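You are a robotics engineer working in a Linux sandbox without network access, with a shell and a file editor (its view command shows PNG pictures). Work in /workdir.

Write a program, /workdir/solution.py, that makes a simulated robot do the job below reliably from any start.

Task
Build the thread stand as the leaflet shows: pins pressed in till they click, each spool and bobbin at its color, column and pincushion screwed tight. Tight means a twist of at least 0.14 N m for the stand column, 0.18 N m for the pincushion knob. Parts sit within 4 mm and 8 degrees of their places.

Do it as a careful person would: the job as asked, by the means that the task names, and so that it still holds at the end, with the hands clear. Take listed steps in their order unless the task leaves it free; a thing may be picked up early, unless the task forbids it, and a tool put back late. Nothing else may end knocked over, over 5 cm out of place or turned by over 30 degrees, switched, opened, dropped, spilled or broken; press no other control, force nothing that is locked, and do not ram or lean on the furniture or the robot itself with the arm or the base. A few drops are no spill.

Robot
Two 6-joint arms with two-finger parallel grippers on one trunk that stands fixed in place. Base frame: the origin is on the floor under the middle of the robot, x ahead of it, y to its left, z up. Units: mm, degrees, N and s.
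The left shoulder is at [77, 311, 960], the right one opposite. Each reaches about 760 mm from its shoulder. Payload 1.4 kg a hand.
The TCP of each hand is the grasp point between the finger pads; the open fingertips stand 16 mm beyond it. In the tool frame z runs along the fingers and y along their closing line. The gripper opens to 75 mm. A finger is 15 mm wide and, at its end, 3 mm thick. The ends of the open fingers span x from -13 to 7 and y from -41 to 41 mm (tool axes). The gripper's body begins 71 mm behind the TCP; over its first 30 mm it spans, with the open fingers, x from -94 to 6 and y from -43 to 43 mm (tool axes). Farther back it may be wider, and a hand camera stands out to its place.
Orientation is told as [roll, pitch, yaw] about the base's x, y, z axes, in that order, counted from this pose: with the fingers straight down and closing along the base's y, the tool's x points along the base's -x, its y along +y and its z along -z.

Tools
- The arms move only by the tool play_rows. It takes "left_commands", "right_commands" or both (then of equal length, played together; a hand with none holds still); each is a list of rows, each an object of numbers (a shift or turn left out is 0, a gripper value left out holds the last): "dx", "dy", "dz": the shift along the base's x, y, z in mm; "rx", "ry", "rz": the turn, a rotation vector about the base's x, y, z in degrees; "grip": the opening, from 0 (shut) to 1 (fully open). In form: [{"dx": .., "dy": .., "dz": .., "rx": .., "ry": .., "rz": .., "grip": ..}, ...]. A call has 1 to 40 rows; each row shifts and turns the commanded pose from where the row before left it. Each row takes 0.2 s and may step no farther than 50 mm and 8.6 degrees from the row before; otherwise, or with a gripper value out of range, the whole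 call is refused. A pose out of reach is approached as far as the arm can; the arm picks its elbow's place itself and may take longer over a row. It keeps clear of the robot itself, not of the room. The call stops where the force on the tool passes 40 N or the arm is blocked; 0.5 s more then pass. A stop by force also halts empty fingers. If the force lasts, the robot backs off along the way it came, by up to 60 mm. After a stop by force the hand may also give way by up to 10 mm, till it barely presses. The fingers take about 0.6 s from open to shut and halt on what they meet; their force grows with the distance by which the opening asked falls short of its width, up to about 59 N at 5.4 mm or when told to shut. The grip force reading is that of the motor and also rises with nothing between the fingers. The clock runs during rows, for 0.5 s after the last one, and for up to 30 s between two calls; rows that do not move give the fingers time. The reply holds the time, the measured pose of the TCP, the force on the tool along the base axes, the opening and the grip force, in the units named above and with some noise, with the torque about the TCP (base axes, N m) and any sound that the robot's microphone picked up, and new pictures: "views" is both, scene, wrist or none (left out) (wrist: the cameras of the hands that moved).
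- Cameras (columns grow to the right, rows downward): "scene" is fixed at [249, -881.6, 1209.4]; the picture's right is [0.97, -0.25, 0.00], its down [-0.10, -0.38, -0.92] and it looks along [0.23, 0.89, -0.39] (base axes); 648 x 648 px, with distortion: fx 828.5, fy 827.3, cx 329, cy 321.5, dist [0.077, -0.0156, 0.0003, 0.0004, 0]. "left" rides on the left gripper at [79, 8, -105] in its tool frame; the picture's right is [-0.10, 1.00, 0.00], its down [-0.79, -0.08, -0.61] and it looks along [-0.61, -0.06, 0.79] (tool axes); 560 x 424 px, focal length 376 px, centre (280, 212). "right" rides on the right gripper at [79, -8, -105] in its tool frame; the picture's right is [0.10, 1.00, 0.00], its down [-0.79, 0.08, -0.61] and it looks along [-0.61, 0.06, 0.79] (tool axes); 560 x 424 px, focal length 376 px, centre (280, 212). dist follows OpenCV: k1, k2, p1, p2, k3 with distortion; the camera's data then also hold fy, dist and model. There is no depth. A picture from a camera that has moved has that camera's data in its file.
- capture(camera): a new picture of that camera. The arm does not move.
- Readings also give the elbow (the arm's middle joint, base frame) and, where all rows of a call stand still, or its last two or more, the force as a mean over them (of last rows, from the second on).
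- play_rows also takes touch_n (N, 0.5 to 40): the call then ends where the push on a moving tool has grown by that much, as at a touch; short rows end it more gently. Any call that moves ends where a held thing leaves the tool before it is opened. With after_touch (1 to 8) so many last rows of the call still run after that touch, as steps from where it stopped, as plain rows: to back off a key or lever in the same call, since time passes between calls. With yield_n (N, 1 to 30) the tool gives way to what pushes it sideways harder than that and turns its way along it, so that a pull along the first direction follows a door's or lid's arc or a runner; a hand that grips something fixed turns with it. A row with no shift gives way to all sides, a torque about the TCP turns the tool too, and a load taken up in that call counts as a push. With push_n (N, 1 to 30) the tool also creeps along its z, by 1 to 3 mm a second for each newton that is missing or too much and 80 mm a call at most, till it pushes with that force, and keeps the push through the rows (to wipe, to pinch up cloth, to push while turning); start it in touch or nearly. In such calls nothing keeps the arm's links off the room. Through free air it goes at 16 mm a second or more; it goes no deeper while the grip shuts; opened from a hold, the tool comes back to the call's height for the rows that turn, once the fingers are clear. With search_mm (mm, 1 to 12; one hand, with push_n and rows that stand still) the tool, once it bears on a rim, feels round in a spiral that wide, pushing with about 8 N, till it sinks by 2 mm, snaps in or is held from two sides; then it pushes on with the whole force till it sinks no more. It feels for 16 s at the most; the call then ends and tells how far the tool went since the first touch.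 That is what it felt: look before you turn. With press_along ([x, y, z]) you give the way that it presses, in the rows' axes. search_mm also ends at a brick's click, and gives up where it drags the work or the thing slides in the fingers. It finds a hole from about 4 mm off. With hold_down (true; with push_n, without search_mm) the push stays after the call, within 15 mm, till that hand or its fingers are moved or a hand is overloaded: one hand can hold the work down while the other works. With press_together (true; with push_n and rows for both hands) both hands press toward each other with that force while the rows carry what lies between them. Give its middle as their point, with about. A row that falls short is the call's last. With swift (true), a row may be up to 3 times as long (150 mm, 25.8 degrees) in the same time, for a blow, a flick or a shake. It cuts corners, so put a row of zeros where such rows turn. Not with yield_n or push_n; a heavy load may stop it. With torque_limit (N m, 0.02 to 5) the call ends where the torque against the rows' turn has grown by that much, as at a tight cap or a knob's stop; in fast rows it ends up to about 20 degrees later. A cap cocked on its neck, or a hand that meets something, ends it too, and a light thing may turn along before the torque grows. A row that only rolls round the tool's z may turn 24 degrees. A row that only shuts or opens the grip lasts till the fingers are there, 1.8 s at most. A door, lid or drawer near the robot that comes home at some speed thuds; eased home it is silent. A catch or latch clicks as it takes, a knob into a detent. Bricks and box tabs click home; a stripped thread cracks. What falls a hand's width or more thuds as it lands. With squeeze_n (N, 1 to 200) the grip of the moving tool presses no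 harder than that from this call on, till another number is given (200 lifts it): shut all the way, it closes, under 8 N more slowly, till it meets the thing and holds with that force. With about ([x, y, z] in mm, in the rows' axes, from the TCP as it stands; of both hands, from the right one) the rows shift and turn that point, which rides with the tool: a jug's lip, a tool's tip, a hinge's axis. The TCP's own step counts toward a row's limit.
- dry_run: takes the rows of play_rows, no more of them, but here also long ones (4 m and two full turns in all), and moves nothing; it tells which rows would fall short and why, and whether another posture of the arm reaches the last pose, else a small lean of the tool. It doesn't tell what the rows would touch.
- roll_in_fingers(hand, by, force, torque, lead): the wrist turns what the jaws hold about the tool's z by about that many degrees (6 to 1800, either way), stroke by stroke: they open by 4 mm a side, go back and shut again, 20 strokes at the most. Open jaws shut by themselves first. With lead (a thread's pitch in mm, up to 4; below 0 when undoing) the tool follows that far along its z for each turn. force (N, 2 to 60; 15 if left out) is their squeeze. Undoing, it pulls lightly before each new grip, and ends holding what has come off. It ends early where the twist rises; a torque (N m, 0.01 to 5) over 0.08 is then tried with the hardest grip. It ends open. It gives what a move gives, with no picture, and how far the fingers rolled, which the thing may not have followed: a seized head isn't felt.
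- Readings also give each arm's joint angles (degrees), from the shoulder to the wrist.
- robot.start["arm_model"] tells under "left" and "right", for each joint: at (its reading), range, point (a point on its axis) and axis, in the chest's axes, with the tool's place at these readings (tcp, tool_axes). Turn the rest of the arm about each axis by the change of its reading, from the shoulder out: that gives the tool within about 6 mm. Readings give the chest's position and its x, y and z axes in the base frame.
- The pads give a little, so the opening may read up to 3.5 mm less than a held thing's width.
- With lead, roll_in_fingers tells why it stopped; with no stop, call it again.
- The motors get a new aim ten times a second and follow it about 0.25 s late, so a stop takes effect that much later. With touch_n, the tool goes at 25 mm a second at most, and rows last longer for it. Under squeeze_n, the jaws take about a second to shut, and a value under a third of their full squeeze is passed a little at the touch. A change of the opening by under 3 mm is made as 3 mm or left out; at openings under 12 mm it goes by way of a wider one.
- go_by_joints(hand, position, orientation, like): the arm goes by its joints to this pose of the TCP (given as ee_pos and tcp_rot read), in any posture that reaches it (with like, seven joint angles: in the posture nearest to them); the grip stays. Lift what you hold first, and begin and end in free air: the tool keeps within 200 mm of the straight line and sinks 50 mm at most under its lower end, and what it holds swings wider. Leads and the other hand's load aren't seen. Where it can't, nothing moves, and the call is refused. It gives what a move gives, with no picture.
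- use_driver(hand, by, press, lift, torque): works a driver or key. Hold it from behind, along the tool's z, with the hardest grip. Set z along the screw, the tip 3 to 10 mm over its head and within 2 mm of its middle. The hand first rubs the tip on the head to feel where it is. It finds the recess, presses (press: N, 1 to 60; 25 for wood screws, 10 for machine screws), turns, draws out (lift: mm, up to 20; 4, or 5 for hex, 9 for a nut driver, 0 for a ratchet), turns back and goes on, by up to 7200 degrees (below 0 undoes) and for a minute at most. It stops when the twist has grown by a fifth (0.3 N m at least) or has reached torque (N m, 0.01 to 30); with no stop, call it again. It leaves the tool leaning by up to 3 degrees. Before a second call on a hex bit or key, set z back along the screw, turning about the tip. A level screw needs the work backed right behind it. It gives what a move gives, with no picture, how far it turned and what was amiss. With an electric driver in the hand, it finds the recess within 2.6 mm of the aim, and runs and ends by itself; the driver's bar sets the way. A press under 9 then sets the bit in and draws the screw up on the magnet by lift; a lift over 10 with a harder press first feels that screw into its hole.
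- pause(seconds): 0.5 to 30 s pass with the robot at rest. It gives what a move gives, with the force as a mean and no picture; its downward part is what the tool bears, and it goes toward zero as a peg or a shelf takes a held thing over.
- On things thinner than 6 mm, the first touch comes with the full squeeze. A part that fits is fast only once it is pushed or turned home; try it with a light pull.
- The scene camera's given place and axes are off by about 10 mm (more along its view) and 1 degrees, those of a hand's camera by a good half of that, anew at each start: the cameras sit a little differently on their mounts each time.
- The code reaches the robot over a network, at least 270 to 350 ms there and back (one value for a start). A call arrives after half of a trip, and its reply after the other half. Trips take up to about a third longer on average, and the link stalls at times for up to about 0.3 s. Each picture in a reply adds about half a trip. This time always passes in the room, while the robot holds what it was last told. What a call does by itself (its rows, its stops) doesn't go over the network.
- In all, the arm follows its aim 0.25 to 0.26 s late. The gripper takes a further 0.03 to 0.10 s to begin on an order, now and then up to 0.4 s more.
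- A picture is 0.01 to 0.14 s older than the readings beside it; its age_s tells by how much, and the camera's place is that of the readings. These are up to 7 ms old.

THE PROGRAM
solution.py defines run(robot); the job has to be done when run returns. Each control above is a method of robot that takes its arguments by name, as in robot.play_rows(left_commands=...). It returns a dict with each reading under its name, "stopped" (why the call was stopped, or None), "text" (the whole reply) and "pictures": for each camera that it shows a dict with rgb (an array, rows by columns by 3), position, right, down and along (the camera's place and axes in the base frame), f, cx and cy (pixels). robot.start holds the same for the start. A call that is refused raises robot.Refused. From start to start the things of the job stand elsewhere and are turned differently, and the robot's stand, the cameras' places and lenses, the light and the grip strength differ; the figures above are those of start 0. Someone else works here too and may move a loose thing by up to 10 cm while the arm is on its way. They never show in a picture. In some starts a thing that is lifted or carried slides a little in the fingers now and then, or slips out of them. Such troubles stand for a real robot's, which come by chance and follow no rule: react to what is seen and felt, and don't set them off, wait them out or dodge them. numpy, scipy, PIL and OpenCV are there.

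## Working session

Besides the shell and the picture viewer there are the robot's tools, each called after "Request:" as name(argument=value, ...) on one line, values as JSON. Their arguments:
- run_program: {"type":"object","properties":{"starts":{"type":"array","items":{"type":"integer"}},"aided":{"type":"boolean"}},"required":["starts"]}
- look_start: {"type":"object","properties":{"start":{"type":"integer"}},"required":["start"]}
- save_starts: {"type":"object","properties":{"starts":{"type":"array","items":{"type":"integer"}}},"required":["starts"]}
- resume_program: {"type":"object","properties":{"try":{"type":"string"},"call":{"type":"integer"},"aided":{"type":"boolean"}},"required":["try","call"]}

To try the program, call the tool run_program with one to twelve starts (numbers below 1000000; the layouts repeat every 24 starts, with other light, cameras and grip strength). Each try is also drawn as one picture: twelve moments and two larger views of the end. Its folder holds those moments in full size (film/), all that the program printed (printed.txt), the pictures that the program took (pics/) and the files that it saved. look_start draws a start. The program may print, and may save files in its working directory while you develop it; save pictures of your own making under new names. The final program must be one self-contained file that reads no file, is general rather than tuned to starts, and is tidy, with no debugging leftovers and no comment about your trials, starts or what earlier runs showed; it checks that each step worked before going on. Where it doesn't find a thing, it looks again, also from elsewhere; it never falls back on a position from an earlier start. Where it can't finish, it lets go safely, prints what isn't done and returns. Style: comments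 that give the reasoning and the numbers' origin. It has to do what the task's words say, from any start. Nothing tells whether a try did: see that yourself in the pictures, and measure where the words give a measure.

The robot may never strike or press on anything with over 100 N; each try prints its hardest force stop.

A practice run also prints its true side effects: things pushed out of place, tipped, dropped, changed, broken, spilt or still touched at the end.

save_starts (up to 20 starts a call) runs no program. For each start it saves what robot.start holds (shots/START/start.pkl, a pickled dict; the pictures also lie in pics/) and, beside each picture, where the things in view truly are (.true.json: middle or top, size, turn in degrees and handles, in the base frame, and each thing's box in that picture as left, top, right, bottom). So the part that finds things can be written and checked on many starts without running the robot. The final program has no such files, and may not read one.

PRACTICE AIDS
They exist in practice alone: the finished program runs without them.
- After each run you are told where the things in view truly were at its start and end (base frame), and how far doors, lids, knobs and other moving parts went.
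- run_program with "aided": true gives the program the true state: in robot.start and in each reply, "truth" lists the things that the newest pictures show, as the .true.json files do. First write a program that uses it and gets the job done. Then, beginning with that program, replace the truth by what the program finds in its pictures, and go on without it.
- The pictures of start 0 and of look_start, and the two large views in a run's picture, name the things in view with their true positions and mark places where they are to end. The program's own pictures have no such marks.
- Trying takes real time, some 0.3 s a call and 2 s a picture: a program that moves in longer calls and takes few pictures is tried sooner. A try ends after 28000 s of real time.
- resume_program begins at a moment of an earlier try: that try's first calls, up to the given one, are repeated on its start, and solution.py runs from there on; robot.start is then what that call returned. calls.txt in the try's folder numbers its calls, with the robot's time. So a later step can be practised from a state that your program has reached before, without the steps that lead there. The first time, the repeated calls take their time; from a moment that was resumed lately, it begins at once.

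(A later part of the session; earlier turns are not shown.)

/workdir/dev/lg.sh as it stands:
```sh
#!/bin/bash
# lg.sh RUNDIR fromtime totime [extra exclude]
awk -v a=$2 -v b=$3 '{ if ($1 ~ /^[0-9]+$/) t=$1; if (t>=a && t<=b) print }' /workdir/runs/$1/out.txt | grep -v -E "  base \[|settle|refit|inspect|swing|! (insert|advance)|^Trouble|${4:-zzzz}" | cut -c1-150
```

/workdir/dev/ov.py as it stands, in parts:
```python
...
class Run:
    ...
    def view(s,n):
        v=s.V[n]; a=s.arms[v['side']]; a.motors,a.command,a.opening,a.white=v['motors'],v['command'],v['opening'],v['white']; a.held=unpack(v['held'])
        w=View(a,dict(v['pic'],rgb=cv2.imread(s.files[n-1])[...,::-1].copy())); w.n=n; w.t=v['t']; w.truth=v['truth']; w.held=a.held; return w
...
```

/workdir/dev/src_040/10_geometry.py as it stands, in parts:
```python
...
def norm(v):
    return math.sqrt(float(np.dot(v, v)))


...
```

```bash
cd /workdir; dev/lg.sh 040_start147 1531 1862 "close" | head -90
```

```text
1531 c759 p210 height red bobbin s0.59 t3 -0.2
1531 c759 p210 checked red bobbin -0.2 looks 0
1531 c759 p210 ===== yellow bobbin
1538 c761 p212 route  left lean18 d12 az1 c0.0 -> left lean18 d12 az-47 c1.6 [398.7  64.2 822.9] t0 SEAT gap 7.0 cpu1
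1553 c767 p215   held d [-1.8  0.1 -0.8] turn [-0.5 -0.4  0.1] s0.65 e59  w 19.8
1557 c768 p216   held d [-1.7  0.  -0.8] turn [-0.   0.1  0. ] s0.64 e57  w 19.8
1562 c771 p217   held d [-1.1  0.1 -1.4] turn [ 0.1  0.  -0. ] s0.64 e59  w 19.8
1575 c782 p218   held d [-1.1  0.1 -1.4] turn [-0.1  0.2  0. ] s0.66 e60  w 19.8
1588 c792 p219   held d [-1.1  0.2 -1.5] turn [-0.3  0.1  0.1] s0.64 e59  w 19.8
1594 c796 p219   sink 13.3: [ 1.1 -1.1 -1. ] in 4 F [-1.   1.2  6.7]
1596 c797 p220   held d [-1.1  0.1 -1.5] turn [-0.1  0.4  0. ] s0.65 e59  w 19.8
1596 c797 p220   depth -5.9 bel 841.9 true 840.0 t2
1596 c797 p220   held d [0.2 0.1 0.4] turn [-0.4  2.6  0.1] s0.43 e46  w 19.8
1596 c797 p220   bears yellow bobbin -5.9
1610 c808 p221   held d [-0.4  0.1 -0.4] turn [ 0.4 -1.4 -0.1] s0.51 e53  w 19.8
1624 c819 p222   held d [-0.4  0.1 -0.5] turn [ 0.2 -1.8 -0.1] s0.54 e56  w 19.8
1637 c830 p223   held d [-0.4  0.  -0.4] turn [ 1.  -1.1 -0.3] s0.52 e53  w 19.8
1651 c841 p224   held d [-0.1  0.2  0. ] turn [ 0.1  0.9 -0. ] s0.46 e49  w 19.8
1659 c846 p224   sink 12.2: [ 2.9 -2.4 -5.9] in 5 F [-0.3  1.   3.3]
1660 c847 p225   held d [-0.3  0.1 -0.2] turn [-0.2 -0.7  0.1] s0.41 e43  w 19.8
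1660 c847 p225   depth 0.2 bel 835.6 true 837.0 t9
1672 c854 p226   held d [0.2 0.5 0.5] turn [-0.5  2.8  0.2] s0.48 e48  w 19.8
1686 c865 p227   held d [0.3 0.4 0.6] turn [-0.4  3.3  0.1] s0.50 e50  w 19.8
1699 c876 p228   held d [0.2 0.2 0.3] turn [-0.4  2.1  0.1] s0.46 e49  w 19.8
1703 c879 p229   held d [0.4 0.3 0.6] turn [-1.   3.6  0.3] s0.51 e53  w 19.8
1713 c885 p229   sink 13.9: [-2.4  1.4 -8. ] in 6 F [-1.3  3.2  3.3]
1714 c886 p230   held d [-0.3  0.  -0.3] turn [ 0.5 -1.2 -0.2] s0.49 e51  w 19.8
1714 c886 p230   depth -0.2 bel 836.3 true 840.0 t0
1721 c891 p231   held d [-0.3 -0.1 -0.3] turn [ 0.5 -1.1 -0.2] s0.46 e47  w 19.8
1733 c898 p231   sink 12.2: [ -3.9   2.5 -14.7] in 7 F [-1.2  1.1  0.5]
1734 c899 p232   held d [-0.1  0.  -0.1] turn [ 0.2  0.1 -0.1] s0.45 e47  w 19.8
1734 c899 p232   depth 10.7 bel 825.4 true 829.0 t1
1744 c905 p232   sink 9.1: [ -3.2   2.4 -11.8] in 6 F [-2.4  0.8  0.9]
1744 c905 p232   lowered True 22.9 bel 813.2 true 817.0 t3
1744 c905 p232 inserted yellow bobbin
1749 c908 p233 height yellow bobbin None
1753 c909 p234 height yellow bobbin None
1760 c910 p235 height yellow bobbin None
1763 c911 p236 height yellow bobbin None
1765 c912 p237 ! check the yellow bobbin is not in its place
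1765 c912 p237 ===== yellow bobbin
1801 c920 p245 route  left lean36 d12 az-58 c1.5 -> left lean36 d12 az-35 c2.4 [396.5  64.4 822.9] t0 SEAT gap 7.0 cpu14
1826 c926 p248   held d [ 0.5  0.3 -0.3] turn [-0.7 -0.2  0.5] s0.60 e54  w 19.4
1829 c927 p249   held d [ 0.1 -0.   0.2] turn [ 0.1 -0.2 -0.1] s0.55 e49  w 19.4
1834 c930 p250   held d [ 0.3  0.1 -0.1] turn [-0.3  0.3  0.2] s0.50 e45  w 19.4
1842 c934 p250   sink 14.0: [ -3.8   2.1 -15.9] in 4 F [-1.   1.4  0.2]
1843 c935 p251   held d [ 0.4 -0.  -0.3] turn [ 0.3  0.4 -0.2] s0.53 e48  w 19.4
1843 c935 p251   depth 9.0 bel 827.0 true 825.0 t176
1855 c942 p251   sink 10.6: [-0.  -0.3 -8.5] in 7 F [-1.7  1.1  3.8]
1856 c943 p252   held d [ 0.7  0.1 -0.7] turn [ 0.3  0.7 -0.2] s0.48 e43  w 19.4
1856 c943 p252   lowered True 17.6 bel 818.6 true 817.0 t176
1856 c943 p252 inserted yellow bobbin
1861 c946 p253 height yellow bobbin s0.52 t1 -0.4
1861 c946 p253 checked yellow bobbin -0.4 looks 0
1861 c946 p253 ===== green bobbin
```

```bash
cd /workdir/dev; cat > t19.py <<'E'
from ov import *
import sys
# pins on base: report changes in foot z over time, for several runs
for d in sys.argv[1:]:
    r=Run(d); last={}
    for n in sorted(r.V):
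        T=r.V[n]['truth'] or []
        base=[x for x in T if 'base' in x['name']]
        for x in T:
            if x['name']=='spool pin' and 755<x['foot_top_z'][0]<772 and x['foot_top_z'][1]>830 and x['foot_top_z'][0]!=762:
                key=min(last,key=lambda k:np.hypot(*(last[k][0]-np.array(x['centre'][:2]))),default=None)
                if key is None or np.hypot(*(last[key][0]-np.array(x['centre'][:2])))>22: key=len(last); last[key]=(None,None)
                z=x['foot_top_z'][0]
                if last[key][1]!=z and (last[key][1] is not None and z>last[key][1] and last[key][1]<=761): print(d,'p',n,'t%.0f'%r.V[n]['t'],'pin',key,x['centre'],last[key][1],'->',z,x['tilt'])
                last[key]=(np.array(x['centre'][:2]),z)
E
python t19.py $(cd ../runs; ls -d 040* 038* 036*) 2>&1 | head -50
```

```text
036_start88 p 280 t2016 pin 2 [425.0, 44.0, 798.0] 760.0 -> 761.0 0
038_start129 p 162 t1221 pin 0 [419.0, -81.0, 808.0] 760.0 -> 771.0 5
040_start132 p 272 t1935 pin 2 [357.0, 75.0, 798.0] 760.0 -> 761.0 1
040_start135 p 141 t1139 pin 4 [408.0, -59.0, 799.0] 760.0 -> 761.0 0
040_start135 p 175 t1378 pin 1 [473.0, 23.0, 799.0] 760.0 -> 761.0 0
040_start135 p 177 t1405 pin 0 [509.0, -4.0, 799.0] 760.0 -> 761.0 0
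040_start135 p 211 t1628 pin 3 [445.0, -92.0, 798.0] 760.0 -> 761.0 1
040_start135 p 249 t1901 pin 4 [402.0, -36.0, 798.0] 760.0 -> 761.0 0
040_start142 p 135 t1073 pin 5 [485.0, 45.0, 805.0] 760.0 -> 768.0 4
040_start144 p 137 t1105 pin 1 [426.0, 61.0, 798.0] 760.0 -> 761.0 0
040_start144 p 176 t1318 pin 1 [426.0, 61.0, 798.0] 760.0 -> 761.0 1
040_start144 p 198 t1464 pin 4 [484.0, 74.0, 798.0] 760.0 -> 761.0 0
040_start144 p 320 t2273 pin 1 [429.0, 63.0, 798.0] 760.0 -> 761.0 0
040_start147 p 208 t1513 pin 0 [396.0, 62.0, 803.0] 760.0 -> 765.0 1
040_start149 p 181 t1498 pin 1 [511.0, 2.0, 802.0] 760.0 -> 765.0 179
```

```bash
cd /workdir/dev; cat > t20.py <<'E'
from ov import *
import sys
r=Run(sys.argv[1]); c=np.array(eval(sys.argv[2])); a,b=eval(sys.argv[3])
for n in sorted(r.V):
    if a<=n<=b:
        T=r.V[n]['truth'] or []
        print(n,'t%.0f'%r.V[n]['t'],r.V[n]['side'],[(x['name'][-6:],x['centre'],x['foot_top_z'],x['tilt']) for x in T if np.hypot(*(np.array(x['centre'][:2])-c))<15])
E
python t20.py 040_start147 '(396,62)' '(160,210)' | grep -v '\[\]$' | cut -c1-200; cd ..; dev/lg.sh 040_start147 1193 1273 "close|held d"
```

```text
160 t1209 left [('ol pin', [393.0, 61.0, 798.0], [760.0, 835.0], 0)]
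161 t1216 left [('ol pin', [393.0, 61.0, 798.0], [760.0, 835.0], 0)]
162 t1219 left [(' spool', [392.0, 61.0, 884.0], [862.0, 907.0], 0), ('ol pin', [393.0, 61.0, 798.0], [760.0, 835.0], 0)]
163 t1229 left [(' spool', [394.0, 59.0, 865.0], [842.0, 888.0], 1), ('ol pin', [393.0, 61.0, 798.0], [760.0, 835.0], 0)]
164 t1239 left [(' spool', [394.0, 58.0, 858.0], [835.0, 880.0], 1), ('ol pin', [394.0, 61.0, 797.0], [760.0, 835.0], 0)]
165 t1246 left [(' spool', [395.0, 59.0, 864.0], [841.0, 886.0], 1), ('ol pin', [394.0, 61.0, 797.0], [760.0, 835.0], 1)]
166 t1255 left [(' spool', [391.0, 62.0, 850.0], [827.0, 873.0], 1), ('ol pin', [392.0, 61.0, 797.0], [760.0, 835.0], 2)]
167 t1273 left [(' spool', [393.0, 60.0, 794.0], [772.0, 817.0], 0), ('ol pin', [393.0, 61.0, 798.0], [760.0, 835.0], 1)]
168 t1276 left [(' spool', [393.0, 60.0, 794.0], [772.0, 817.0], 0), ('ol pin', [393.0, 61.0, 798.0], [760.0, 835.0], 1)]
169 t1280 left [(' spool', [393.0, 60.0, 794.0], [772.0, 817.0], 0), ('ol pin', [393.0, 61.0, 798.0], [760.0, 835.0], 1)]
170 t1286 left [(' spool', [393.0, 60.0, 794.0], [772.0, 817.0], 0), ('ol pin', [393.0, 61.0, 798.0], [760.0, 835.0], 1)]
171 t1288 left [(' spool', [393.0, 60.0, 794.0], [772.0, 817.0], 0), ('ol pin', [393.0, 61.0, 798.0], [760.0, 835.0], 1)]
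172 t1294 left [(' spool', [393.0, 60.0, 794.0], [772.0, 817.0], 0), ('ol pin', [393.0, 61.0, 798.0], [760.0, 835.0], 1)]
173 t1297 left [(' spool', [393.0, 60.0, 794.0], [772.0, 817.0], 0), ('ol pin', [393.0, 61.0, 798.0], [760.0, 835.0], 1)]
174 t1303 left [(' spool', [393.0, 60.0, 794.0], [772.0, 817.0], 0), ('ol pin', [393.0, 61.0, 798.0], [760.0, 835.0], 1)]
175 t1308 left [(' spool', [393.0, 60.0, 794.0], [772.0, 817.0], 0), ('ol pin', [393.0, 61.0, 798.0], [760.0, 835.0], 1)]
176 t1319 left [(' spool', [393.0, 60.0, 794.0], [772.0, 817.0], 0), ('ol pin', [393.0, 61.0, 798.0], [760.0, 835.0], 1)]
177 t1325 left [(' spool', [393.0, 60.0, 794.0], [772.0, 817.0], 0), ('ol pin', [393.0, 61.0, 798.0], [760.0, 835.0], 1)]
178 t1329 left [(' spool', [393.0, 60.0, 794.0], [772.0, 817.0], 0), ('ol pin', [393.0, 61.0, 798.0], [760.0, 835.0], 1)]
179 t1333 left [(' spool', [393.0, 60.0, 794.0], [772.0, 817.0], 0), ('ol pin', [393.0, 61.0, 798.0], [760.0, 835.0], 1)]
180 t1338 left [(' spool', [393.0, 60.0, 794.0], [772.0, 817.0], 0), ('ol pin', [393.0, 61.0, 798.0], [760.0, 835.0], 1)]
181 t1341 left [(' spool', [393.0, 60.0, 794.0], [772.0, 817.0], 0), ('ol pin', [393.0, 61.0, 798.0], [760.0, 835.0], 1)]
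182 t1347 left [(' spool', [393.0, 60.0, 794.0], [772.0, 817.0], 0), ('ol pin', [393.0, 61.0, 798.0], [760.0, 835.0], 1)]
183 t1352 left [(' spool', [393.0, 60.0, 794.0], [772.0, 817.0], 0), ('ol pin', [393.0, 61.0, 798.0], [760.0, 835.0], 1)]
184 t1358 left [(' spool', [393.0, 60.0, 794.0], [772.0, 817.0], 0), ('ol pin', [393.0, 61.0, 798.0], [760.0, 835.0], 1)]
185 t1366 left [(' spool', [393.0, 60.0, 794.0], [772.0, 817.0], 0), ('ol pin', [393.0, 61.0, 798.0], [760.0, 835.0], 0)]
186 t1378 left [(' spool', [393.0, 60.0, 794.0], [772.0, 817.0], 0), ('ol pin', [393.0, 61.0, 798.0], [760.0, 835.0], 0)]
187 t1384 left [(' spool', [393.0, 60.0, 794.0], [772.0, 817.0], 0), ('ol pin', [393.0, 61.0, 798.0], [760.0, 835.0], 0)]
188 t1389 left [(' spool', [393.0, 60.0, 794.0], [772.0, 817.0], 0), ('ol pin', [393.0, 61.0, 798.0], [760.0, 835.0], 0)]
189 t1393 left [(' spool', [393.0, 60.0, 794.0], [772.0, 817.0], 0), ('ol pin', [393.0, 61.0, 798.0], [760.0, 835.0], 0)]
190 t1399 left [(' spool', [393.0, 60.0, 794.0], [772.0, 817.0], 0), ('ol pin', [393.0, 61.0, 798.0], [760.0, 835.0], 0)]
191 t1402 left [(' spool', [393.0, 60.0, 794.0], [772.0, 817.0], 0), ('ol pin', [393.0, 61.0, 798.0], [760.0, 835.0], 0)]
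192 t1409 left [(' spool', [393.0, 60.0, 794.0], [772.0, 817.0], 0), ('ol pin', [393.0, 61.0, 798.0], [760.0, 835.0], 0)]
193 t1414 left [(' spool', [393.0, 60.0, 794.0], [772.0, 817.0], 0), ('ol pin', [393.0, 61.0, 798.0], [760.0, 835.0], 0)]
194 t1419 left [(' spool', [393.0, 60.0, 794.0], [772.0, 817.0], 0), ('ol pin', [393.0, 61.0, 798.0], [760.0, 835.0], 0)]
195 t1428 left [(' spool', [393.0, 60.0, 794.0], [772.0, 817.0], 0), ('ol pin', [393.0, 61.0, 798.0], [760.0, 835.0], 0)]
196 t1436 left [(' spool', [393.0, 60.0, 794.0], [772.0, 817.0], 0), ('ol pin', [393.0, 61.0, 798.0], [760.0, 835.0], 0)]
197 t1440 left [(' spool', [393.0, 60.0, 794.0], [772.0, 817.0], 0), ('ol pin', [393.0, 61.0, 798.0], [760.0, 835.0], 0)]
198 t1448 left [(' spool', [393.0, 60.0, 794.0], [772.0, 817.0], 0), ('ol pin', [393.0, 61.0, 798.0], [760.0, 835.0], 0)]
199 t1466 left [(' spool', [393.0, 60.0, 794.0], [772.0, 817.0], 0), ('ol pin', [393.0, 61.0, 798.0], [760.0, 835.0], 0)]
200 t1471 left [(' spool', [393.0, 60.0, 794.0], [772.0, 817.0], 0), ('ol pin', [393.0, 61.0, 798.0], [760.0, 835.0], 0)]
201 t1476 left [(' spool', [393.0, 60.0, 794.0], [772.0, 817.0], 0), ('ol pin', [393.0, 61.0, 798.0], [760.0, 835.0], 0)]
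202 t1483 left [(' spool', [393.0, 60.0, 794.0], [772.0, 817.0], 0), ('ol pin', [393.0, 61.0, 798.0], [760.0, 835.0], 0)]
203 t1485 left [(' spool', [393.0, 60.0, 794.0], [772.0, 817.0], 0), ('ol pin', [393.0, 61.0, 798.0], [760.0, 835.0], 0)]
204 t1495 left [(' spool', [393.0, 60.0, 794.0], [772.0, 817.0], 0), ('ol pin', [393.0, 61.0, 798.0], [760.0, 835.0], 0)]
205 t1498 left [(' spool', [393.0, 60.0, 794.0], [772.0, 817.0], 0), ('ol pin', [393.0, 61.0, 798.0], [760.0, 835.0], 0)]
206 t1503 left [(' spool', [393.0, 60.0, 794.0], [772.0, 817.0], 0), ('ol pin', [393.0, 61.0, 798.0], [760.0, 835.0], 0)]
207 t1505 left [(' spool', [393.0, 60.0, 794.0], [772.0, 817.0], 0), ('ol pin', [393.0, 61.0, 798.0], [760.0, 835.0], 0)]
208 t1513 left [(' spool', [396.0, 61.0, 794.0], [772.0, 817.0], 0), ('ol pin', [396.0, 62.0, 803.0], [765.0, 840.0], 1)]
209 t1526 left [(' spool', [396.0, 62.0, 794.0], [772.0, 817.0], 0), ('ol pin', [396.0, 62.0, 803.0], [765.0, 841.0], 1)]
210 t1531 left [(' spool', [396.0, 62.0, 794.0], [772.0, 817.0], 0), ('ol pin', [396.0, 62.0, 803.0], [765.0, 841.0], 1)]
1193 c592 p156 height red spool s0.67 t1 0.2
1193 c592 p156 checked red spool 0.2 looks 0
1193 c592 p156 ===== yellow spool
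1199 c594 p158 route  left lean24 d0 az-18 c0.0 -> left lean24 d0 az-95 c0.2 [395.   63.5 794.6] t0 SEAT gap 7.0 cpu3
1238 c613 p163   sink 14.8: [ 0.3 -1.  -7.7] in 5 F [-3.5  1.9  4.7]
1239 c614 p164   depth -0.2 bel 835.9 true 835.0 t1
1239 c614 p164   bears yellow spool -0.2
1254 c623 p165   sink 13.7: [ -3.3   3.1 -13.3] in 5 F [-2.   0.2  0.3]
1255 c624 p166   depth 7.6 bel 828.5 true 827.0 t1
1268 c630 p166   sink 3.3: [-0.5 -0.4 -2.4] in 5 F [-0.7  1.9  5.6]
1268 c630 p166   lowered True 63.5 bel 772.6 true 772.0 t1
1268 c630 p166 inserted yellow spool
1273 c633 p167 height yellow spool s0.64 t0 0.7
1273 c633 p167 checked yellow spool 0.7 looks 0
1273 c633 p167 ===== green spool
```

```bash
cd /workdir; sed -n 584,615p runs/040_start147/out.txt | cut -c1-160; cd dev; python ov.py 040_start147 '[206,207,208,209]' 2 760
```

```text
1466 c726 p199 ===== red bobbin
1476 c728 p201 inspect red bobbin [353.8 247.6 765.1] -> red bobbin [356.  249.6 765.3] t0 s0.76 e177 cpu1
1476 c728 p201 route  left lean18 d12 az-10 c0.0 -> left lean18 d12 az-42 c1.6 [339.7  52.4 822.9] t0 SEAT gap 7.0 cpu1
1483 c730 p202   refit 1 d [-1.2  0.7  0.8] s0.79 e105
1483 c730 p202   refit 3 d [-0.9  0.6  0.5] s0.78 e286
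1485 c731 p203   refit 1 d [-0.5  0.5  0.2] s0.71 e102
1485 c731 p203   refit 4 d [-0.2  0.4 -0.1] s0.75 e382
1490 c735 p203   settle 1.5 in 3
1493 c736 p203   close 19.4 14.5
1495 c737 p204   held d [0.4 0.1 0.3] turn [-0.5  0.2  0.1] s0.66 e60  w 19.4
1498 c738 p205   base [378.4   9.7 762.1] d [ 0.2 -0.2  0.6] yaw+0.0 s0.69 e439
1498 c738 p205   held d [0.2 0.2 0.4] turn [-0.7 -0.1  0.2] s0.65 e60  w 19.4
1498 c738 p205   base [378.4   9.7 762.2] d [-0.   0.   0.7] yaw+0.0 s0.69 e439
1502 c740 p205   settle 0.5 in 1
1503 c741 p206   held d [0.  0.2 0.6] turn [-0.6 -0.3  0.2] s0.67 e62  w 19.4
1503 c741 p206   base [378.1   9.8 761.8] d [-0.4  0.1  0.3] yaw-0.1 s0.68 e404
1504 c742 p206   settle 0.6 in 1
1505 c743 p207   held d [0.2 0.1 0.4] turn [-1.1  0.   0.3] s0.66 e61  w 19.4
1505 c743 p207   base [378.   10.1 762.1] d [-0.   0.3  0.6] yaw+0.3 s0.68 e386
1512 c747 p207   sink 13.7: [ -4.4   3.8 -14.6] in 4 F [-0.7 -0.4  1.6]
1513 c748 p208   held d [ 0.6  0.4 -0.1] turn [ 0.   0.5 -0. ] s0.64 e58  w 19.4
1513 c748 p208   base [379.3  10.3 762.1] d [1.2 0.2 0.6] yaw-1.1 s0.63 e286
1513 c748 p208   depth 8.2 bel 827.8 true 826.0 t2
1525 c755 p208   sink 11.4: [ 0.2  0.4 -8.6] in 7 F [0.  0.3 3. ]
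1526 c756 p209   held d [ 0.5  0.4 -0. ] turn [ 0.4 -2.2 -0.1] s0.55 e50  w 19.4
1526 c756 p209   base [378.9  10.7 762. ] d [-0.4  0.4  0.5] yaw-0.0 s0.60 e250
1526 c756 p209   lowered True 16.9 bel 819.0 true 817.0 t1
1526 c756 p209 inserted red bobbin
1531 c759 p210   base [380.4   9.8 763. ] d [ 1.5 -0.9  1.5] yaw+0.1 s0.67 e394
1531 c759 p210 height red bobbin s0.59 t3 -0.2
1531 c759 p210 checked red bobbin -0.2 looks 0
1531 c759 p210 ===== yellow bobbin
```

View /workdir/dev/m.png

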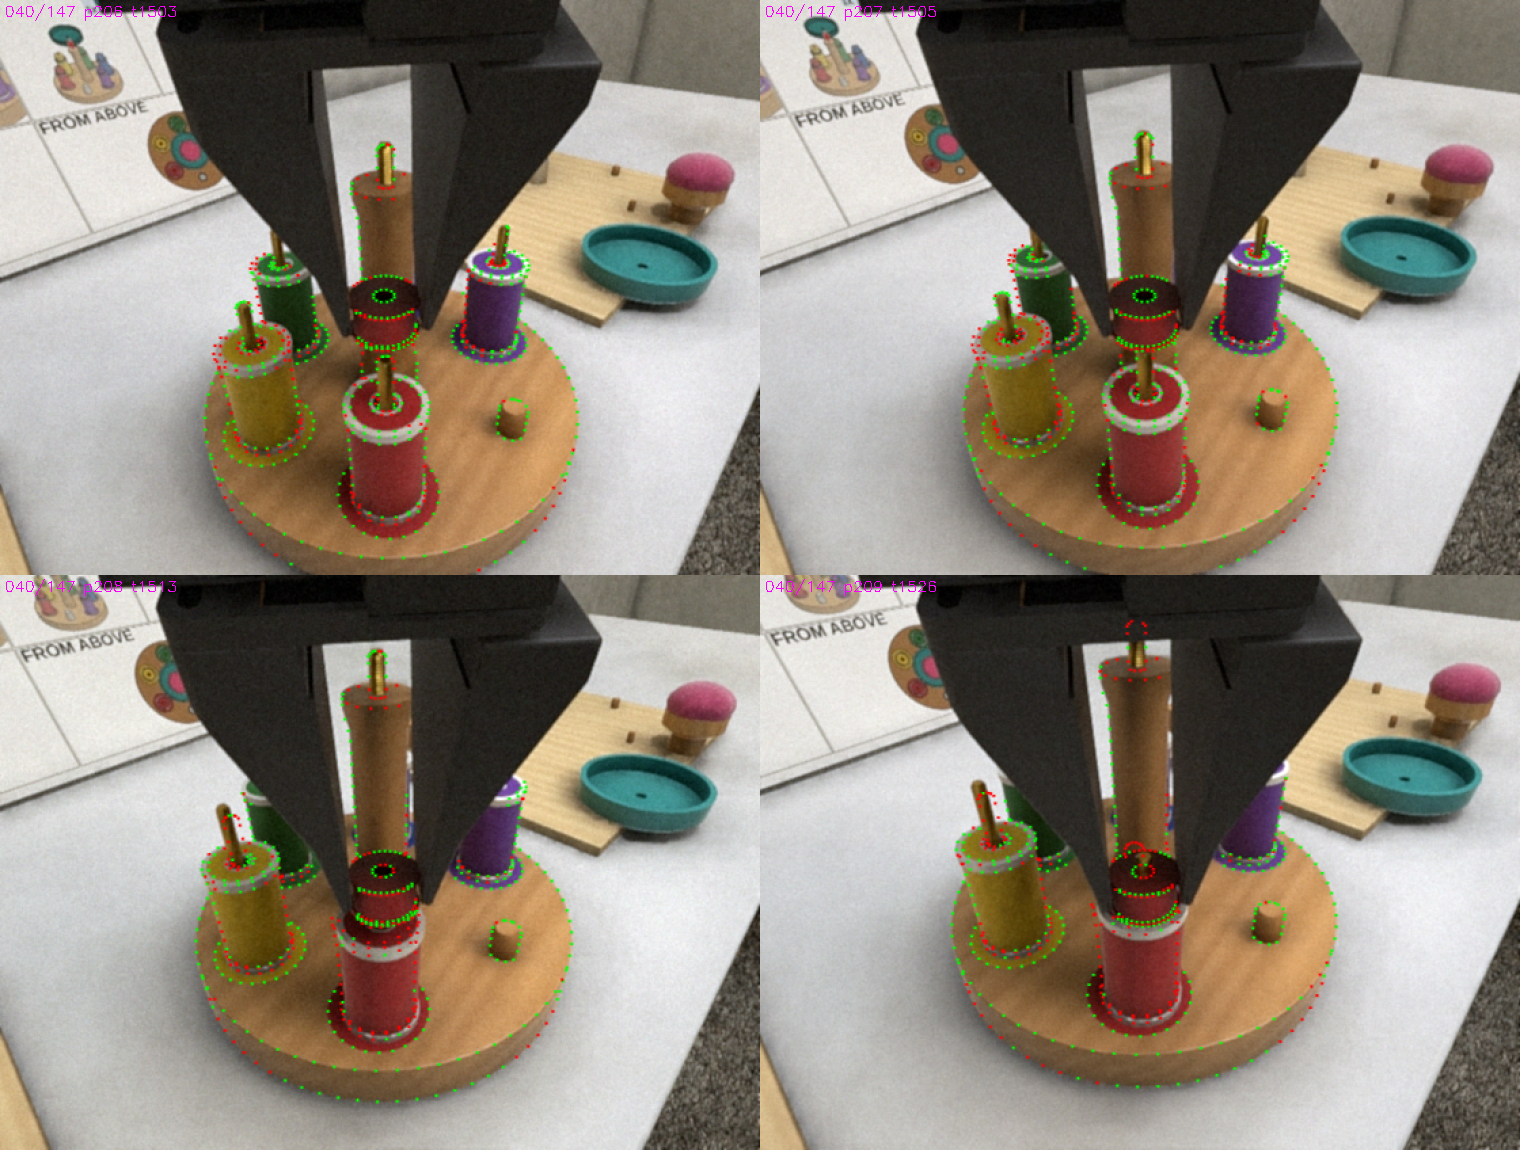

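```bash
cd /workdir/dev; cat > t21.py <<'E'
from ov import *
import sys
r=Run(sys.argv[1])
for n in eval(sys.argv[2]):
    print(n,'t%.0f'%r.V[n]['t'])
    for x in r.V[n]['truth'] or []:
        if x['name'] in('spool pin','bobbin','embroidery spool') or 'base' in x['name']: print('   ',{k:v for k,v in x.items() if k not in('box','size','handles')})
E
python t21.py 040_start147 '[207,208]' | cut -c1-200; sed -n '/^743 /,/^749 /p' ../runs/040_start147/calls.txt | cut -c1-250; head -5 ../runs/040_start147/calls.txt | cut -c1-200; ls ../runs/040_start147
```

```text
207 t1505
    {'name': 'thread stand base', 'centre': [376.0, 7.0, 767.0], 'yaw': -78.0, 'tilt': 0, 'foot_top_z': [750.0, 785.0]}
    {'name': 'embroidery spool', 'centre': [338.0, 49.0, 794.0], 'yaw': 44.0, 'tilt': 0, 'foot_top_z': [772.0, 817.0]}
    {'name': 'bobbin', 'centre': [339.0, 47.0, 846.0], 'yaw': 53.0, 'tilt': 1, 'foot_top_z': [840.0, 852.0]}
    {'name': 'embroidery spool', 'centre': [393.0, 60.0, 794.0], 'yaw': 9.0, 'tilt': 0, 'foot_top_z': [772.0, 817.0]}
    {'name': 'bobbin', 'centre': [420.0, 300.0, 764.0], 'yaw': 86.0, 'tilt': 0, 'foot_top_z': [758.0, 770.0]}
    {'name': 'embroidery spool', 'centre': [430.0, 18.0, 794.0], 'yaw': 102.0, 'tilt': 0, 'foot_top_z': [772.0, 817.0]}
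    {'name': 'bobbin', 'centre': [382.0, 341.0, 764.0], 'yaw': 7.0, 'tilt': 0, 'foot_top_z': [758.0, 770.0]}
    {'name': 'embroidery spool', 'centre': [412.0, -36.0, 794.0], 'yaw': -56.0, 'tilt': 0, 'foot_top_z': [772.0, 817.0]}
    {'name': 'bobbin', 'centre': [360.0, 304.0, 764.0], 'yaw': 86.0, 'tilt': 0, 'foot_top_z': [758.0, 770.0]}
    {'name': 'embroidery spool', 'centre': [357.0, -46.0, 794.0], 'yaw': -27.0, 'tilt': 0, 'foot_top_z': [772.0, 817.0]}
    {'name': 'bobbin', 'centre': [352.0, 184.0, 764.0], 'yaw': 86.0, 'tilt': 0, 'foot_top_z': [758.0, 770.0]}
    {'name': 'spool pin', 'centre': [393.0, 61.0, 798.0], 'yaw': 119.0, 'tilt': 0, 'foot_top_z': [760.0, 835.0]}
    {'name': 'spool pin', 'centre': [431.0, 18.0, 798.0], 'yaw': 104.0, 'tilt': 0, 'foot_top_z': [760.0, 835.0]}
    {'name': 'spool pin', 'centre': [357.0, -47.0, 798.0], 'yaw': 144.0, 'tilt': 1, 'foot_top_z': [760.0, 835.0]}
208 t1513
    {'name': 'thread stand base', 'centre': [377.0, 7.0, 767.0], 'yaw': -80.0, 'tilt': 0, 'foot_top_z': [750.0, 785.0]}
    {'name': 'embroidery spool', 'centre': [338.0, 51.0, 795.0], 'yaw': 40.0, 'tilt': 2, 'foot_top_z': [772.0, 818.0]}
    {'name': 'bobbin', 'centre': [335.0, 51.0, 832.0], 'yaw': 53.0, 'tilt': 2, 'foot_top_z': [826.0, 838.0]}
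    {'name': 'embroidery spool', 'centre': [396.0, 61.0, 794.0], 'yaw': 179.0, 'tilt': 0, 'foot_top_z': [772.0, 817.0]}
    {'name': 'bobbin', 'centre': [420.0, 300.0, 764.0], 'yaw': 86.0, 'tilt': 0, 'foot_top_z': [758.0, 770.0]}
    {'name': 'embroidery spool', 'centre': [434.0, 17.0, 794.0], 'yaw': 99.0, 'tilt': 0, 'foot_top_z': [772.0, 817.0]}
    {'name': 'bobbin', 'centre': [382.0, 341.0, 764.0], 'yaw': 7.0, 'tilt': 0, 'foot_top_z': [758.0, 770.0]}
    {'name': 'embroidery spool', 'centre': [414.0, -36.0, 794.0], 'yaw': -56.0, 'tilt': 0, 'foot_top_z': [772.0, 817.0]}
    {'name': 'bobbin', 'centre': [360.0, 304.0, 764.0], 'yaw': 86.0, 'tilt': 0, 'foot_top_z': [758.0, 770.0]}
    {'name': 'embroidery spool', 'centre': [358.0, -46.0, 794.0], 'yaw': -29.0, 'tilt': 0, 'foot_top_z': [772.0, 817.0]}
    {'name': 'bobbin', 'centre': [352.0, 184.0, 764.0], 'yaw': 86.0, 'tilt': 0, 'foot_top_z': [758.0, 770.0]}
    {'name': 'spool pin', 'centre': [396.0, 62.0, 803.0], 'yaw': 127.0, 'tilt': 1, 'foot_top_z': [765.0, 840.0]}
    {'name': 'spool pin', 'centre': [433.0, 18.0, 798.0], 'yaw': 103.0, 'tilt': 0, 'foot_top_z': [760.0, 835.0]}
    {'name': 'spool pin', 'centre': [358.0, -46.0, 798.0], 'yaw': 143.0, 'tilt': 1, 'foot_top_z': [760.0, 835.0]}
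743 1505.4 s play_rows
744 1507.4 s play_rows
745 1509.0 s play_rows
746 1510.6 s play_rows
747 1512.2 s play_rows
748 1513.2 s play_rows
749 1515.1 s play_rows
1 2.9 s play_rows
2 4.5 s play_rows
3 5.5 s play_rows
4 8.0 s play_rows
5 12.8 s play_rows
calls.txt
film
film.png
maps.pkl
out.txt
pics
printed.txt
rec.pkl
solution.py
```

```bash
cd /workdir/dev; cat > t22.py <<'E'
from ov import *
import sys
r=Run(sys.argv[1]); c=np.array(eval(sys.argv[2])); a,b=eval(sys.argv[3])
o=[]
for n in sorted(r.V):
    if a<=n<=b:
        T=r.V[n]['truth'] or []
        o.append('%d:'%n+','.join('%s%.0f'%(x['name'][0],x['yaw']) for x in T if np.hypot(*(np.array(x['centre'][:2])-c))<12))
print(' '.join(o))
E
python t22.py 040_start147 '(396,62)' '(166,240)'
cat > t23.py <<'E'
from ov import *
import sys
# sudden changes of things between successive truths while not near the hand
for d in sys.argv[1:]:
    r=Run(d); prev=None
    for n in sorted(r.V):
        T=r.V[n]['truth'] or []
        if prev:
            for x in T:
                if x['name'] not in('embroidery spool','bobbin','spool pin','thimble'): continue
                L=[y for y in prev if y['name']==x['name'] and norm(np.array(y['centre'])-x['centre'])<9]
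                if len(L)==1 and abs((L[0]['yaw']-x['yaw']+180)%360-180)>25 and x['tilt']<10:
                    v=r.view(n) if 0 else None
                    print(d,n,x['name'],x['centre'],L[0]['yaw'],'->',x['yaw'],L[0]['centre'][2])
        prev=T
E
python t23.py $(cd ../runs; ls -d 040*) | head -70
```

```text
166:e10,s119 167:e9,s119 168:e9,s119 169:e9,s119 170:e9,s119 171:e9,s119 172:e9,s119 173:e9,s119 174:e9,s119 175:e9,s119 176:e9,s119 177:e9,s119 178:e9,s119 179:e9,s119 180:e9,s119 181:e9,s119 182:e9,s119 183:e9,s119 184:e9,s119 185:e9,s119 186:e9,s119 187:e9,s119 188:e9,s119 189:e9,s119 190:e9,s119 191:e9,s119 192:e9,s119 193:e9,s119 194:e9,s119 195:e9,s119 196:e9,s119 197:e9,s119 198:e9,s119 199:e9,s119 200:e9,s119 201:e9,s119 202:e9,s119 203:e9,s119 204:e9,s119 205:e9,s119 206:e9,s119 207:e9,s119 208:e179,s127 209:e179,s127 210:e179,s127 211:e179,s127 212:e179,s127 213:e179,s127 214:e179,s127 215:e179,s127 216:e179,b38,s127 217:e179,b38,s127 218:e179,b39,s127 219:e179,b39,s127 220:e179,b39,s127 221:e179,b37,s127 222:e179,b35,s127 223:e179,b35,s127 224:e179,b37,s127 225:e179,b38,s127 226:e179,b37,s127 227:e179,b40,s127 228:e179,b39,s127 229:e179,b38,s127 230:e179,b38,s127 231:e179,b37,s127 232:e179,b37,s127 233:e179,s127 234:e179,s127 235:e179,s127 236:e179,s127 237:e179,s127 238:e179,s127 239:e179,s127 240:e179,s127
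040_start132 95 spool pin [373.0, 62.0, 798.0] 142.0 -> 28.0 798.0
040_start132 241 embroidery spool [368.0, 64.0, 794.0] 140.0 -> -52.0 794.0
040_start132 241 bobbin [367.0, 64.0, 823.0] -90.0 -> 109.0 823.0
040_start135 211 embroidery spool [404.0, -54.0, 794.0] 91.0 -> -21.0 794.0
040_start135 249 embroidery spool [430.0, -87.0, 794.0] -66.0 -> -118.0 794.0
040_start135 249 bobbin [430.0, -86.0, 823.0] -98.0 -> -137.0 823.0
040_start135 249 embroidery spool [402.0, -37.0, 794.0] -39.0 -> -124.0 794.0
040_start135 249 bobbin [402.0, -37.0, 823.0] 99.0 -> -156.0 823.0
040_start135 249 embroidery spool [430.0, 14.0, 794.0] 55.0 -> -97.0 794.0
040_start135 249 embroidery spool [488.0, 13.0, 794.0] -59.0 -> -3.0 794.0
040_start135 249 bobbin [488.0, 13.0, 823.0] -170.0 -> 5.0 823.0
040_start135 249 spool pin [402.0, -36.0, 798.0] 4.0 -> -83.0 798.0
040_start135 249 spool pin [430.0, -86.0, 798.0] -24.0 -> -64.0 798.0
040_start140 132 spool pin [376.0, 113.0, 798.0] 101.0 -> 51.0 798.0
040_start140 132 spool pin [404.0, 163.0, 798.0] 110.0 -> 42.0 798.0
040_start140 335 bobbin [402.0, 71.0, 823.0] 42.0 -> 68.0 823.0
040_start140 335 embroidery spool [375.0, 121.0, 794.0] 76.0 -> -69.0 794.0
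040_start140 335 bobbin [375.0, 121.0, 823.0] 172.0 -> -20.0 823.0
040_start140 335 embroidery spool [404.0, 170.0, 794.0] -66.0 -> 14.0 794.0
040_start140 335 bobbin [404.0, 169.0, 823.0] 56.0 -> 110.0 823.0
040_start140 335 embroidery spool [461.0, 169.0, 794.0] -177.0 -> -128.0 794.0
040_start140 335 bobbin [461.0, 169.0, 823.0] 122.0 -> -7.0 823.0
040_start140 335 spool pin [404.0, 169.0, 798.0] 43.0 -> -11.0 798.0
040_start140 335 spool pin [461.0, 168.0, 798.0] 51.0 -> -20.0 798.0
040_start142 126 spool pin [429.0, 52.0, 798.0] 89.0 -> 54.0 798.0
040_start142 144 spool pin [408.0, 104.0, 798.0] 28.0 -> -6.0 798.0
040_start144 197 embroidery spool [429.0, 62.0, 794.0] 70.0 -> 97.0 794.0
040_start144 197 embroidery spool [483.0, 74.0, 794.0] 60.0 -> 14.0 794.0
040_start144 197 spool pin [428.0, 63.0, 798.0] -12.0 -> -65.0 798.0
040_start144 197 spool pin [521.0, 30.0, 798.0] -12.0 -> -70.0 798.0
040_start147 208 embroidery spool [396.0, 61.0, 794.0] 9.0 -> 179.0 794.0
```

```bash
cd /workdir; f(){ echo "## $1 p$2"; grep -n -m1 " p$2 " runs/040_start$1/out.txt | cut -d: -f1 | { read l; sed -n "$((l-4)),$((l+2))p" runs/040_start$1/out.txt | cut -c1-130; }; }; f 132 95; f 132 241; f 135 211; f 135 249; f 140 132; f 140 335; f 142 126; f 144 197
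```

```text
## 132 p95
 750 c308 p93 stroke left lean6 d0 az38 c-2.2 132
 768 c311 p94   base [396.7 118.5 761.6] d [ 0.1 -1.7  0.1] yaw-0.1 s0.82 e220
 774 c314 p94   settle 0.9 in 2
 775 c315 p94   close 22.9 54.9
 784 c319 p95   base [397.7 117.2 762.1] d [ 1.  -1.2  0.6] yaw+3.3 s0.82 e214
 784 c319 p95 turned 60
 796 c322 p97 inspect pin [ 518.5 -193.9  800. ] -> pin [ 518.7 -194.7  799.8] t0 s0.81 e130 cpu1
## 132 p241
1670 c742 p239 stroke left lean6 d0 az37 c-2.2 132
1694 c745 p240   base [400.1 114.  761.6] d [-0.7 -0.7  0.1] yaw+0.3 s0.72 e382
1697 c746 p240   settle 1.0 in 0
1699 c747 p240   close 22.1 53.6
1710 c751 p241   base [400.5 115.3 761.7] d [0.5 1.3 0.2] yaw+1.3 s0.67 e368
1710 c751 p241 stroke left lean6 d0 az38 c-2.2 132
1719 c753 p242   base [401.3 115.9 761. ] d [ 0.7  0.6 -0.5] yaw-0.4 s0.75 e356
## 135 p211
1579 c685 p209 stroke right lean18 d0 az100 c-2.0 132
1604 c688 p210   base [467.7 -31.6 762.2] d [ 0.7 -1.9  0.7] yaw-0.2 s0.64 e260
1615 c695 p210   settle 1.9 in 6
1616 c696 p210   close 22.0 56.7
1628 c700 p211   base [467.1 -36.9 762.6] d [-0.6 -5.3  1.1] yaw-1.0 s0.66 e300
1628 c700 p211 stroke right lean18 d0 az99 c-2.0 132
1637 c702 p212   base [467.6 -37.4 761.9] d [ 0.5 -0.5  0.4] yaw-0.6 s0.67 e286
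## 135 p249
1867 c817 p247 stroke right lean18 d0 az99 c-2.0 132
1880 c819 p248   base [466.4 -36.4 761.8] d [-0.  -1.7  0.3] yaw-0.3 s0.70 e334
1890 c825 p248   settle 1.2 in 5
1892 c826 p248   close 22.0 56.8
1901 c830 p249   base [467.4 -36.2 762.6] d [1.  0.2 1.1] yaw+1.6 s0.73 e373
1901 c830 p249 turned 60
1909 c832 p251 inspect thimble [ 557.8 -412.8  767.9] -> thimble [ 556.8 -413.3  768.8] t1 s0.79 e95 cpu1
## 140 p132
1133 c506 p130 stroke left lean6 d0 az40 c-2.2 132
1149 c509 p131   base [434.  114.4 761.2] d [-0.5  0.4 -0.3] yaw+0.0 s0.76 e191
1155 c512 p131   settle 0.9 in 2
1156 c513 p131   close 22.3 55.9
1166 c517 p132   base [436.2 114.9 762. ] d [2.2 0.4 0.5] yaw+0.8 s0.79 e199
1166 c517 p132 turned 60
1178 c520 p134 inspect pin [ 533.9 -216.6  800. ] -> pin [ 534.  -216.5  800.1] t0 s0.70 e100 cpu1
## 140 p335
2730 c1375 p333 stroke left lean6 d0 az40 c-2.2 132
2755 c1378 p334   base [436.6 114.9 761.3] d [-0.6 -0.4 -0.2] yaw-0.2 s0.66 e333
2764 c1383 p334   settle 0.8 in 4
2765 c1384 p334   close 22.0 56.6
2774 c1388 p335   base [435.2 120.1 761.8] d [-1.4  5.2  0.3] yaw-2.5 s0.66 e341
2774 c1388 p335 turned 60
2789 c1391 p337 inspect thimble [ 469.  -148.7  768.1] -> thimble [ 469.1 -148.6  768.4] t1 s0.80 e95 cpu0
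## 142 p126
 962 c411 p124 stroke left lean12 d0 az39 c-2.1 132
 979 c414 p125   base [468.1  94.8 761.7] d [-0.4  0.3  0.2] yaw+0.1 s0.74 e189
 985 c417 p125   settle 0.4 in 2
 986 c418 p125   close 22.2 54.7
 995 c422 p126   base [468.3  94.6 762.2] d [ 0.3 -0.1  0.7] yaw-0.9 s0.77 e197
 995 c422 p126 turned 60
1008 c425 p128 inspect pin [ 560.6 -184.9  799.3] -> pin [ 560.7 -184.4  799.6] t0 s0.64 e99 cpu1
## 144 p197
1430 c670 p195 stroke left lean18 d0 az31 c-2.0 132
1444 c672 p196   base [457.4  13.8 761.1] d [-2.3 -3.8 -0.4] yaw-0.2 s0.70 e315
1450 c676 p196   settle 1.2 in 3
1452 c677 p196   close 22.1 58.9
1460 c681 p197   base [464.1  20.9 762. ] d [6.8 7.1 0.5] yaw+4.5 s0.74 e333
1460 c681 p197 turned 60
1468 c683 p199 inspect purple spool [612.7 246.3 781.9] -> purple spool [612.1 246.7 781.9] t0 s0.67 e312 cpu1
```

```bash
cd /workdir; sed -n 28,45p runs/037_start68/out.txt | cut -c1-130; dev/lg.sh 040_start134 1160 1330 "close|held d" | grep -v "push \(3\|6\|12\|18\|24\) " | head -50; cd dev;  python t20.py 040_start149 '(419,42)' '(139,150)' | cut -c1-150;  python t20.py 040_start134 '(0,0)' '(159,158)'
```

```text
1032 c36 p9   sink 12.8: [ -2.5   0.7 -14.1] in 6 F [-4.7  2.3  6. ]
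1033 c37 p10   held d [-0.2 -0.  -0.1] turn [ 0.  0. -0.] s0.71 e30  w 3.8
1033 c37 p10   base [422.7 104.5 761.4] d [-0.5  0.3 -0.1] yaw+0.0 s0.79 e131
1033 c37 p10   depth 5.9 bel 766.1 true 766.0 t179
1035 c38 p10     push 3 [0.3 1.5 3.2] [-1.1  1.3  0.9] F [ 1.2  2.4 10.6]
1036 c39 p10 heard snap
1036 c39 p10     push 6 [-0.4  1.1 -1.1] [-0.6  0.7  0.7] F [ 0.6  2.8 12.7]
1038 c40 p10     push 6 [0.1 0.1 0.5] [-1.   0.5  0.5] F [-1.   1.3  4.9]
1038 c40 p10 press True 3 F [-1.   1.3  4.9]
1038 c40 p10   lowered True 11.1 bel 760.9 true 760.0 t179
1038 c40 p10 inserted pin
1042 c43 p11   base [423.9 104.3 762.3] d [ 1.2 -0.2  0.8] yaw+0.0 s0.76 e130
1042 c43 p11 height pin s0.92 t1 -0.8
1042 c43 p11 checked pin -0.8 looks 0
1047 c46 p12 ===== pin
1061 c49 p14 inspect pin [ 527.9 -141.2  799.7] -> pin [ 527.2 -140.8  799.7] t0 s0.74 e119 cpu1
1061 c49 p14 route right lean24 d0 az19 c0.0 -> right lean24 d0 az54 c0.1 [369.5 122.8 798. ] t0 SEAT cpu2
1068 c51 p15   refit 1 d [-0.5  0.6 -0.1] s0.77 e62
1164 c488 p155   sink 23.4: [ -2.   -4.4 -12.4] in 4 F [-3.7  0.5  5. ]
1165 c489 p156   depth 1.1 bel 770.1 true 772.0 t175
1165 c489 p156   bears pin 1.1
1190 c505 p158   sink 11.2: [ -1.8  -0.5 -10.6] in 6 F [-1.5  1.9  4.9]
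1191 c506 p159   depth 3.1 bel 767.9 true 768.0 t178
1195 c509 p159     push 9 [ 0.5 -0.7  3.1] [-0.6 -0.6 -0.2] F [-0.3  1.6 11.5]
1196 c510 p159     push 9 [ 1.8 -1.2  5. ] [-0.8 -1.1 -0.3] F [-2.   1.3  2.6]
1196 c510 p159 press False 4 F [-2.   1.3  2.6]
1196 c510 p159   lowered True 6.6 bel 764.4 true 764.0 t178
1196 c510 p159 inserted pin
1201 c513 p160 height pin s0.78 t6 4.3
1201 c513 p160 checked pin 4.3 looks 0
1210 c515 p161 height pin None
1227 c526 p161   sink 23.5: [ -1.9  -0.6 -12.5] in 6 F [-1.4  0.8  3.9]
1231 c529 p161     push 9 [3.2 1.  2.1] [ 0.2 -0.7  0.1] F [ 0.5  0.3 13.2]
1234 c531 p161     push 15 [3.  0.7 1.6] [ 0.3 -0.7  0.2] F [ 0.5  1.2 16.5]
1236 c533 p161     push 21 [ 1.1  0.9 -0.7] [ 0.4 -0.4  0.5] F [ 1.1 -0.5 23.2]
1238 c535 p161     push 27 [-0.   1.2 -5.6] [0.6 0.1 0.4] F [ 1.4 -0.3 27.2]
1240 c536 p161     push 30 [ 4.8  0.8 -6.7] [ 0.5 -0.8  0.5] F [-0.9 -0.7 29.3]
1241 c537 p161     push 30 [10.3 -0.7  2.1] [-0.2 -2.3  0.6] F [-1.1  0.2  8. ]
1241 c537 p161 press False 11 F [-1.1  0.2  8. ]
1243 c538 p162 height pin None
1264 c552 p162   sink 23.0: [ -3.5   2.6 -12.8] in 5 F [-3.2  0.6  3.7]
1267 c555 p162     push 9 [2.4 1.3 1. ] [ 0.3 -0.6  0. ] F [ 0.4  0.3 14.3]
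1270 c557 p162     push 15 [3.  0.8 0.2] [ 0.3 -0.7  0.1] F [ 0.4  0.8 18.4]
1272 c559 p162     push 21 [ 1.4  1.7 -2. ] [ 0.5 -0.5  0.1] F [ 0.7  0.8 22.4]
1275 c561 p162     push 27 [ 3.9  1.  -7.2] [ 0.6 -0.7  0.2] F [ 0.   1.1 26.5]
1276 c562 p162     push 30 [ 3.6  1.2 -7.5] [ 0.7 -0.7  0.2] F [ 0.2  0.9 29.8]
1278 c563 p162     push 30 [ 6.6 -0.5  1.2] [ 0.  -1.6  0.3] F [-1.9  1.   7.7]
1278 c563 p162 press False 11 F [-1.9  1.   7.7]
1280 c564 p163 height pin None
1299 c576 p163   sink 23.2: [ -3.2  -1.9 -12.9] in 8 F [-2.7  0.8  2.9]
1302 c578 p163 press False 2 F [ 0.7 -1.7  2. ]
A pin was pressed as hard as the arm can, but no click was heard.
1304 c579 p164 pressed top
1304 c579 p164 height pin None
1312 c580 p165 height pin s0.58 t3 3.7
1312 c580 p165 checked pin 3.7 looks 1
1312 c580 p165 ===== red spool
1320 c582 p167 route  left lean18 d7 az16 c1.7 -> left lean18 d7 az-10 c0.1 [481.  133.2 794.6] t0 SEAT gap 7.0 cpu1
139 t1113 right [('ol pin', [415.0, 54.0, 810.0], [772.0, 847.0], 177)]
140 t1123 right [('ol pin', [418.0, 48.0, 813.0], [776.0, 851.0], 179)]
141 t1137 right [('ol pin', [417.0, 47.0, 803.0], [766.0, 841.0], 180)]
142 t1147 right [('ol pin', [417.0, 47.0, 802.0], [764.0, 839.0], 179)]
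143 t1160 left [('ol pin', [417.0, 47.0, 802.0], [764.0, 839.0], 179)]
144 t1188 left [('ol pin', [417.0, 46.0, 802.0], [764.0, 840.0], 179)]
145 t1221 left [('ol pin', [417.0, 46.0, 802.0], [764.0, 840.0], 179)]
146 t1252 left [('ol pin', [418.0, 46.0, 802.0], [764.0, 839.0], 178)]
147 t1256 left [('ol pin', [418.0, 46.0, 802.0], [764.0, 839.0], 178)]
148 t1260 left [('ol pin', [418.0, 46.0, 802.0], [764.0, 839.0], 178)]
149 t1266 left [('ol pin', [418.0, 46.0, 802.0], [764.0, 839.0], 178)]
150 t1268 left [('ol pin', [418.0, 46.0, 802.0], [764.0, 839.0], 178)]
```

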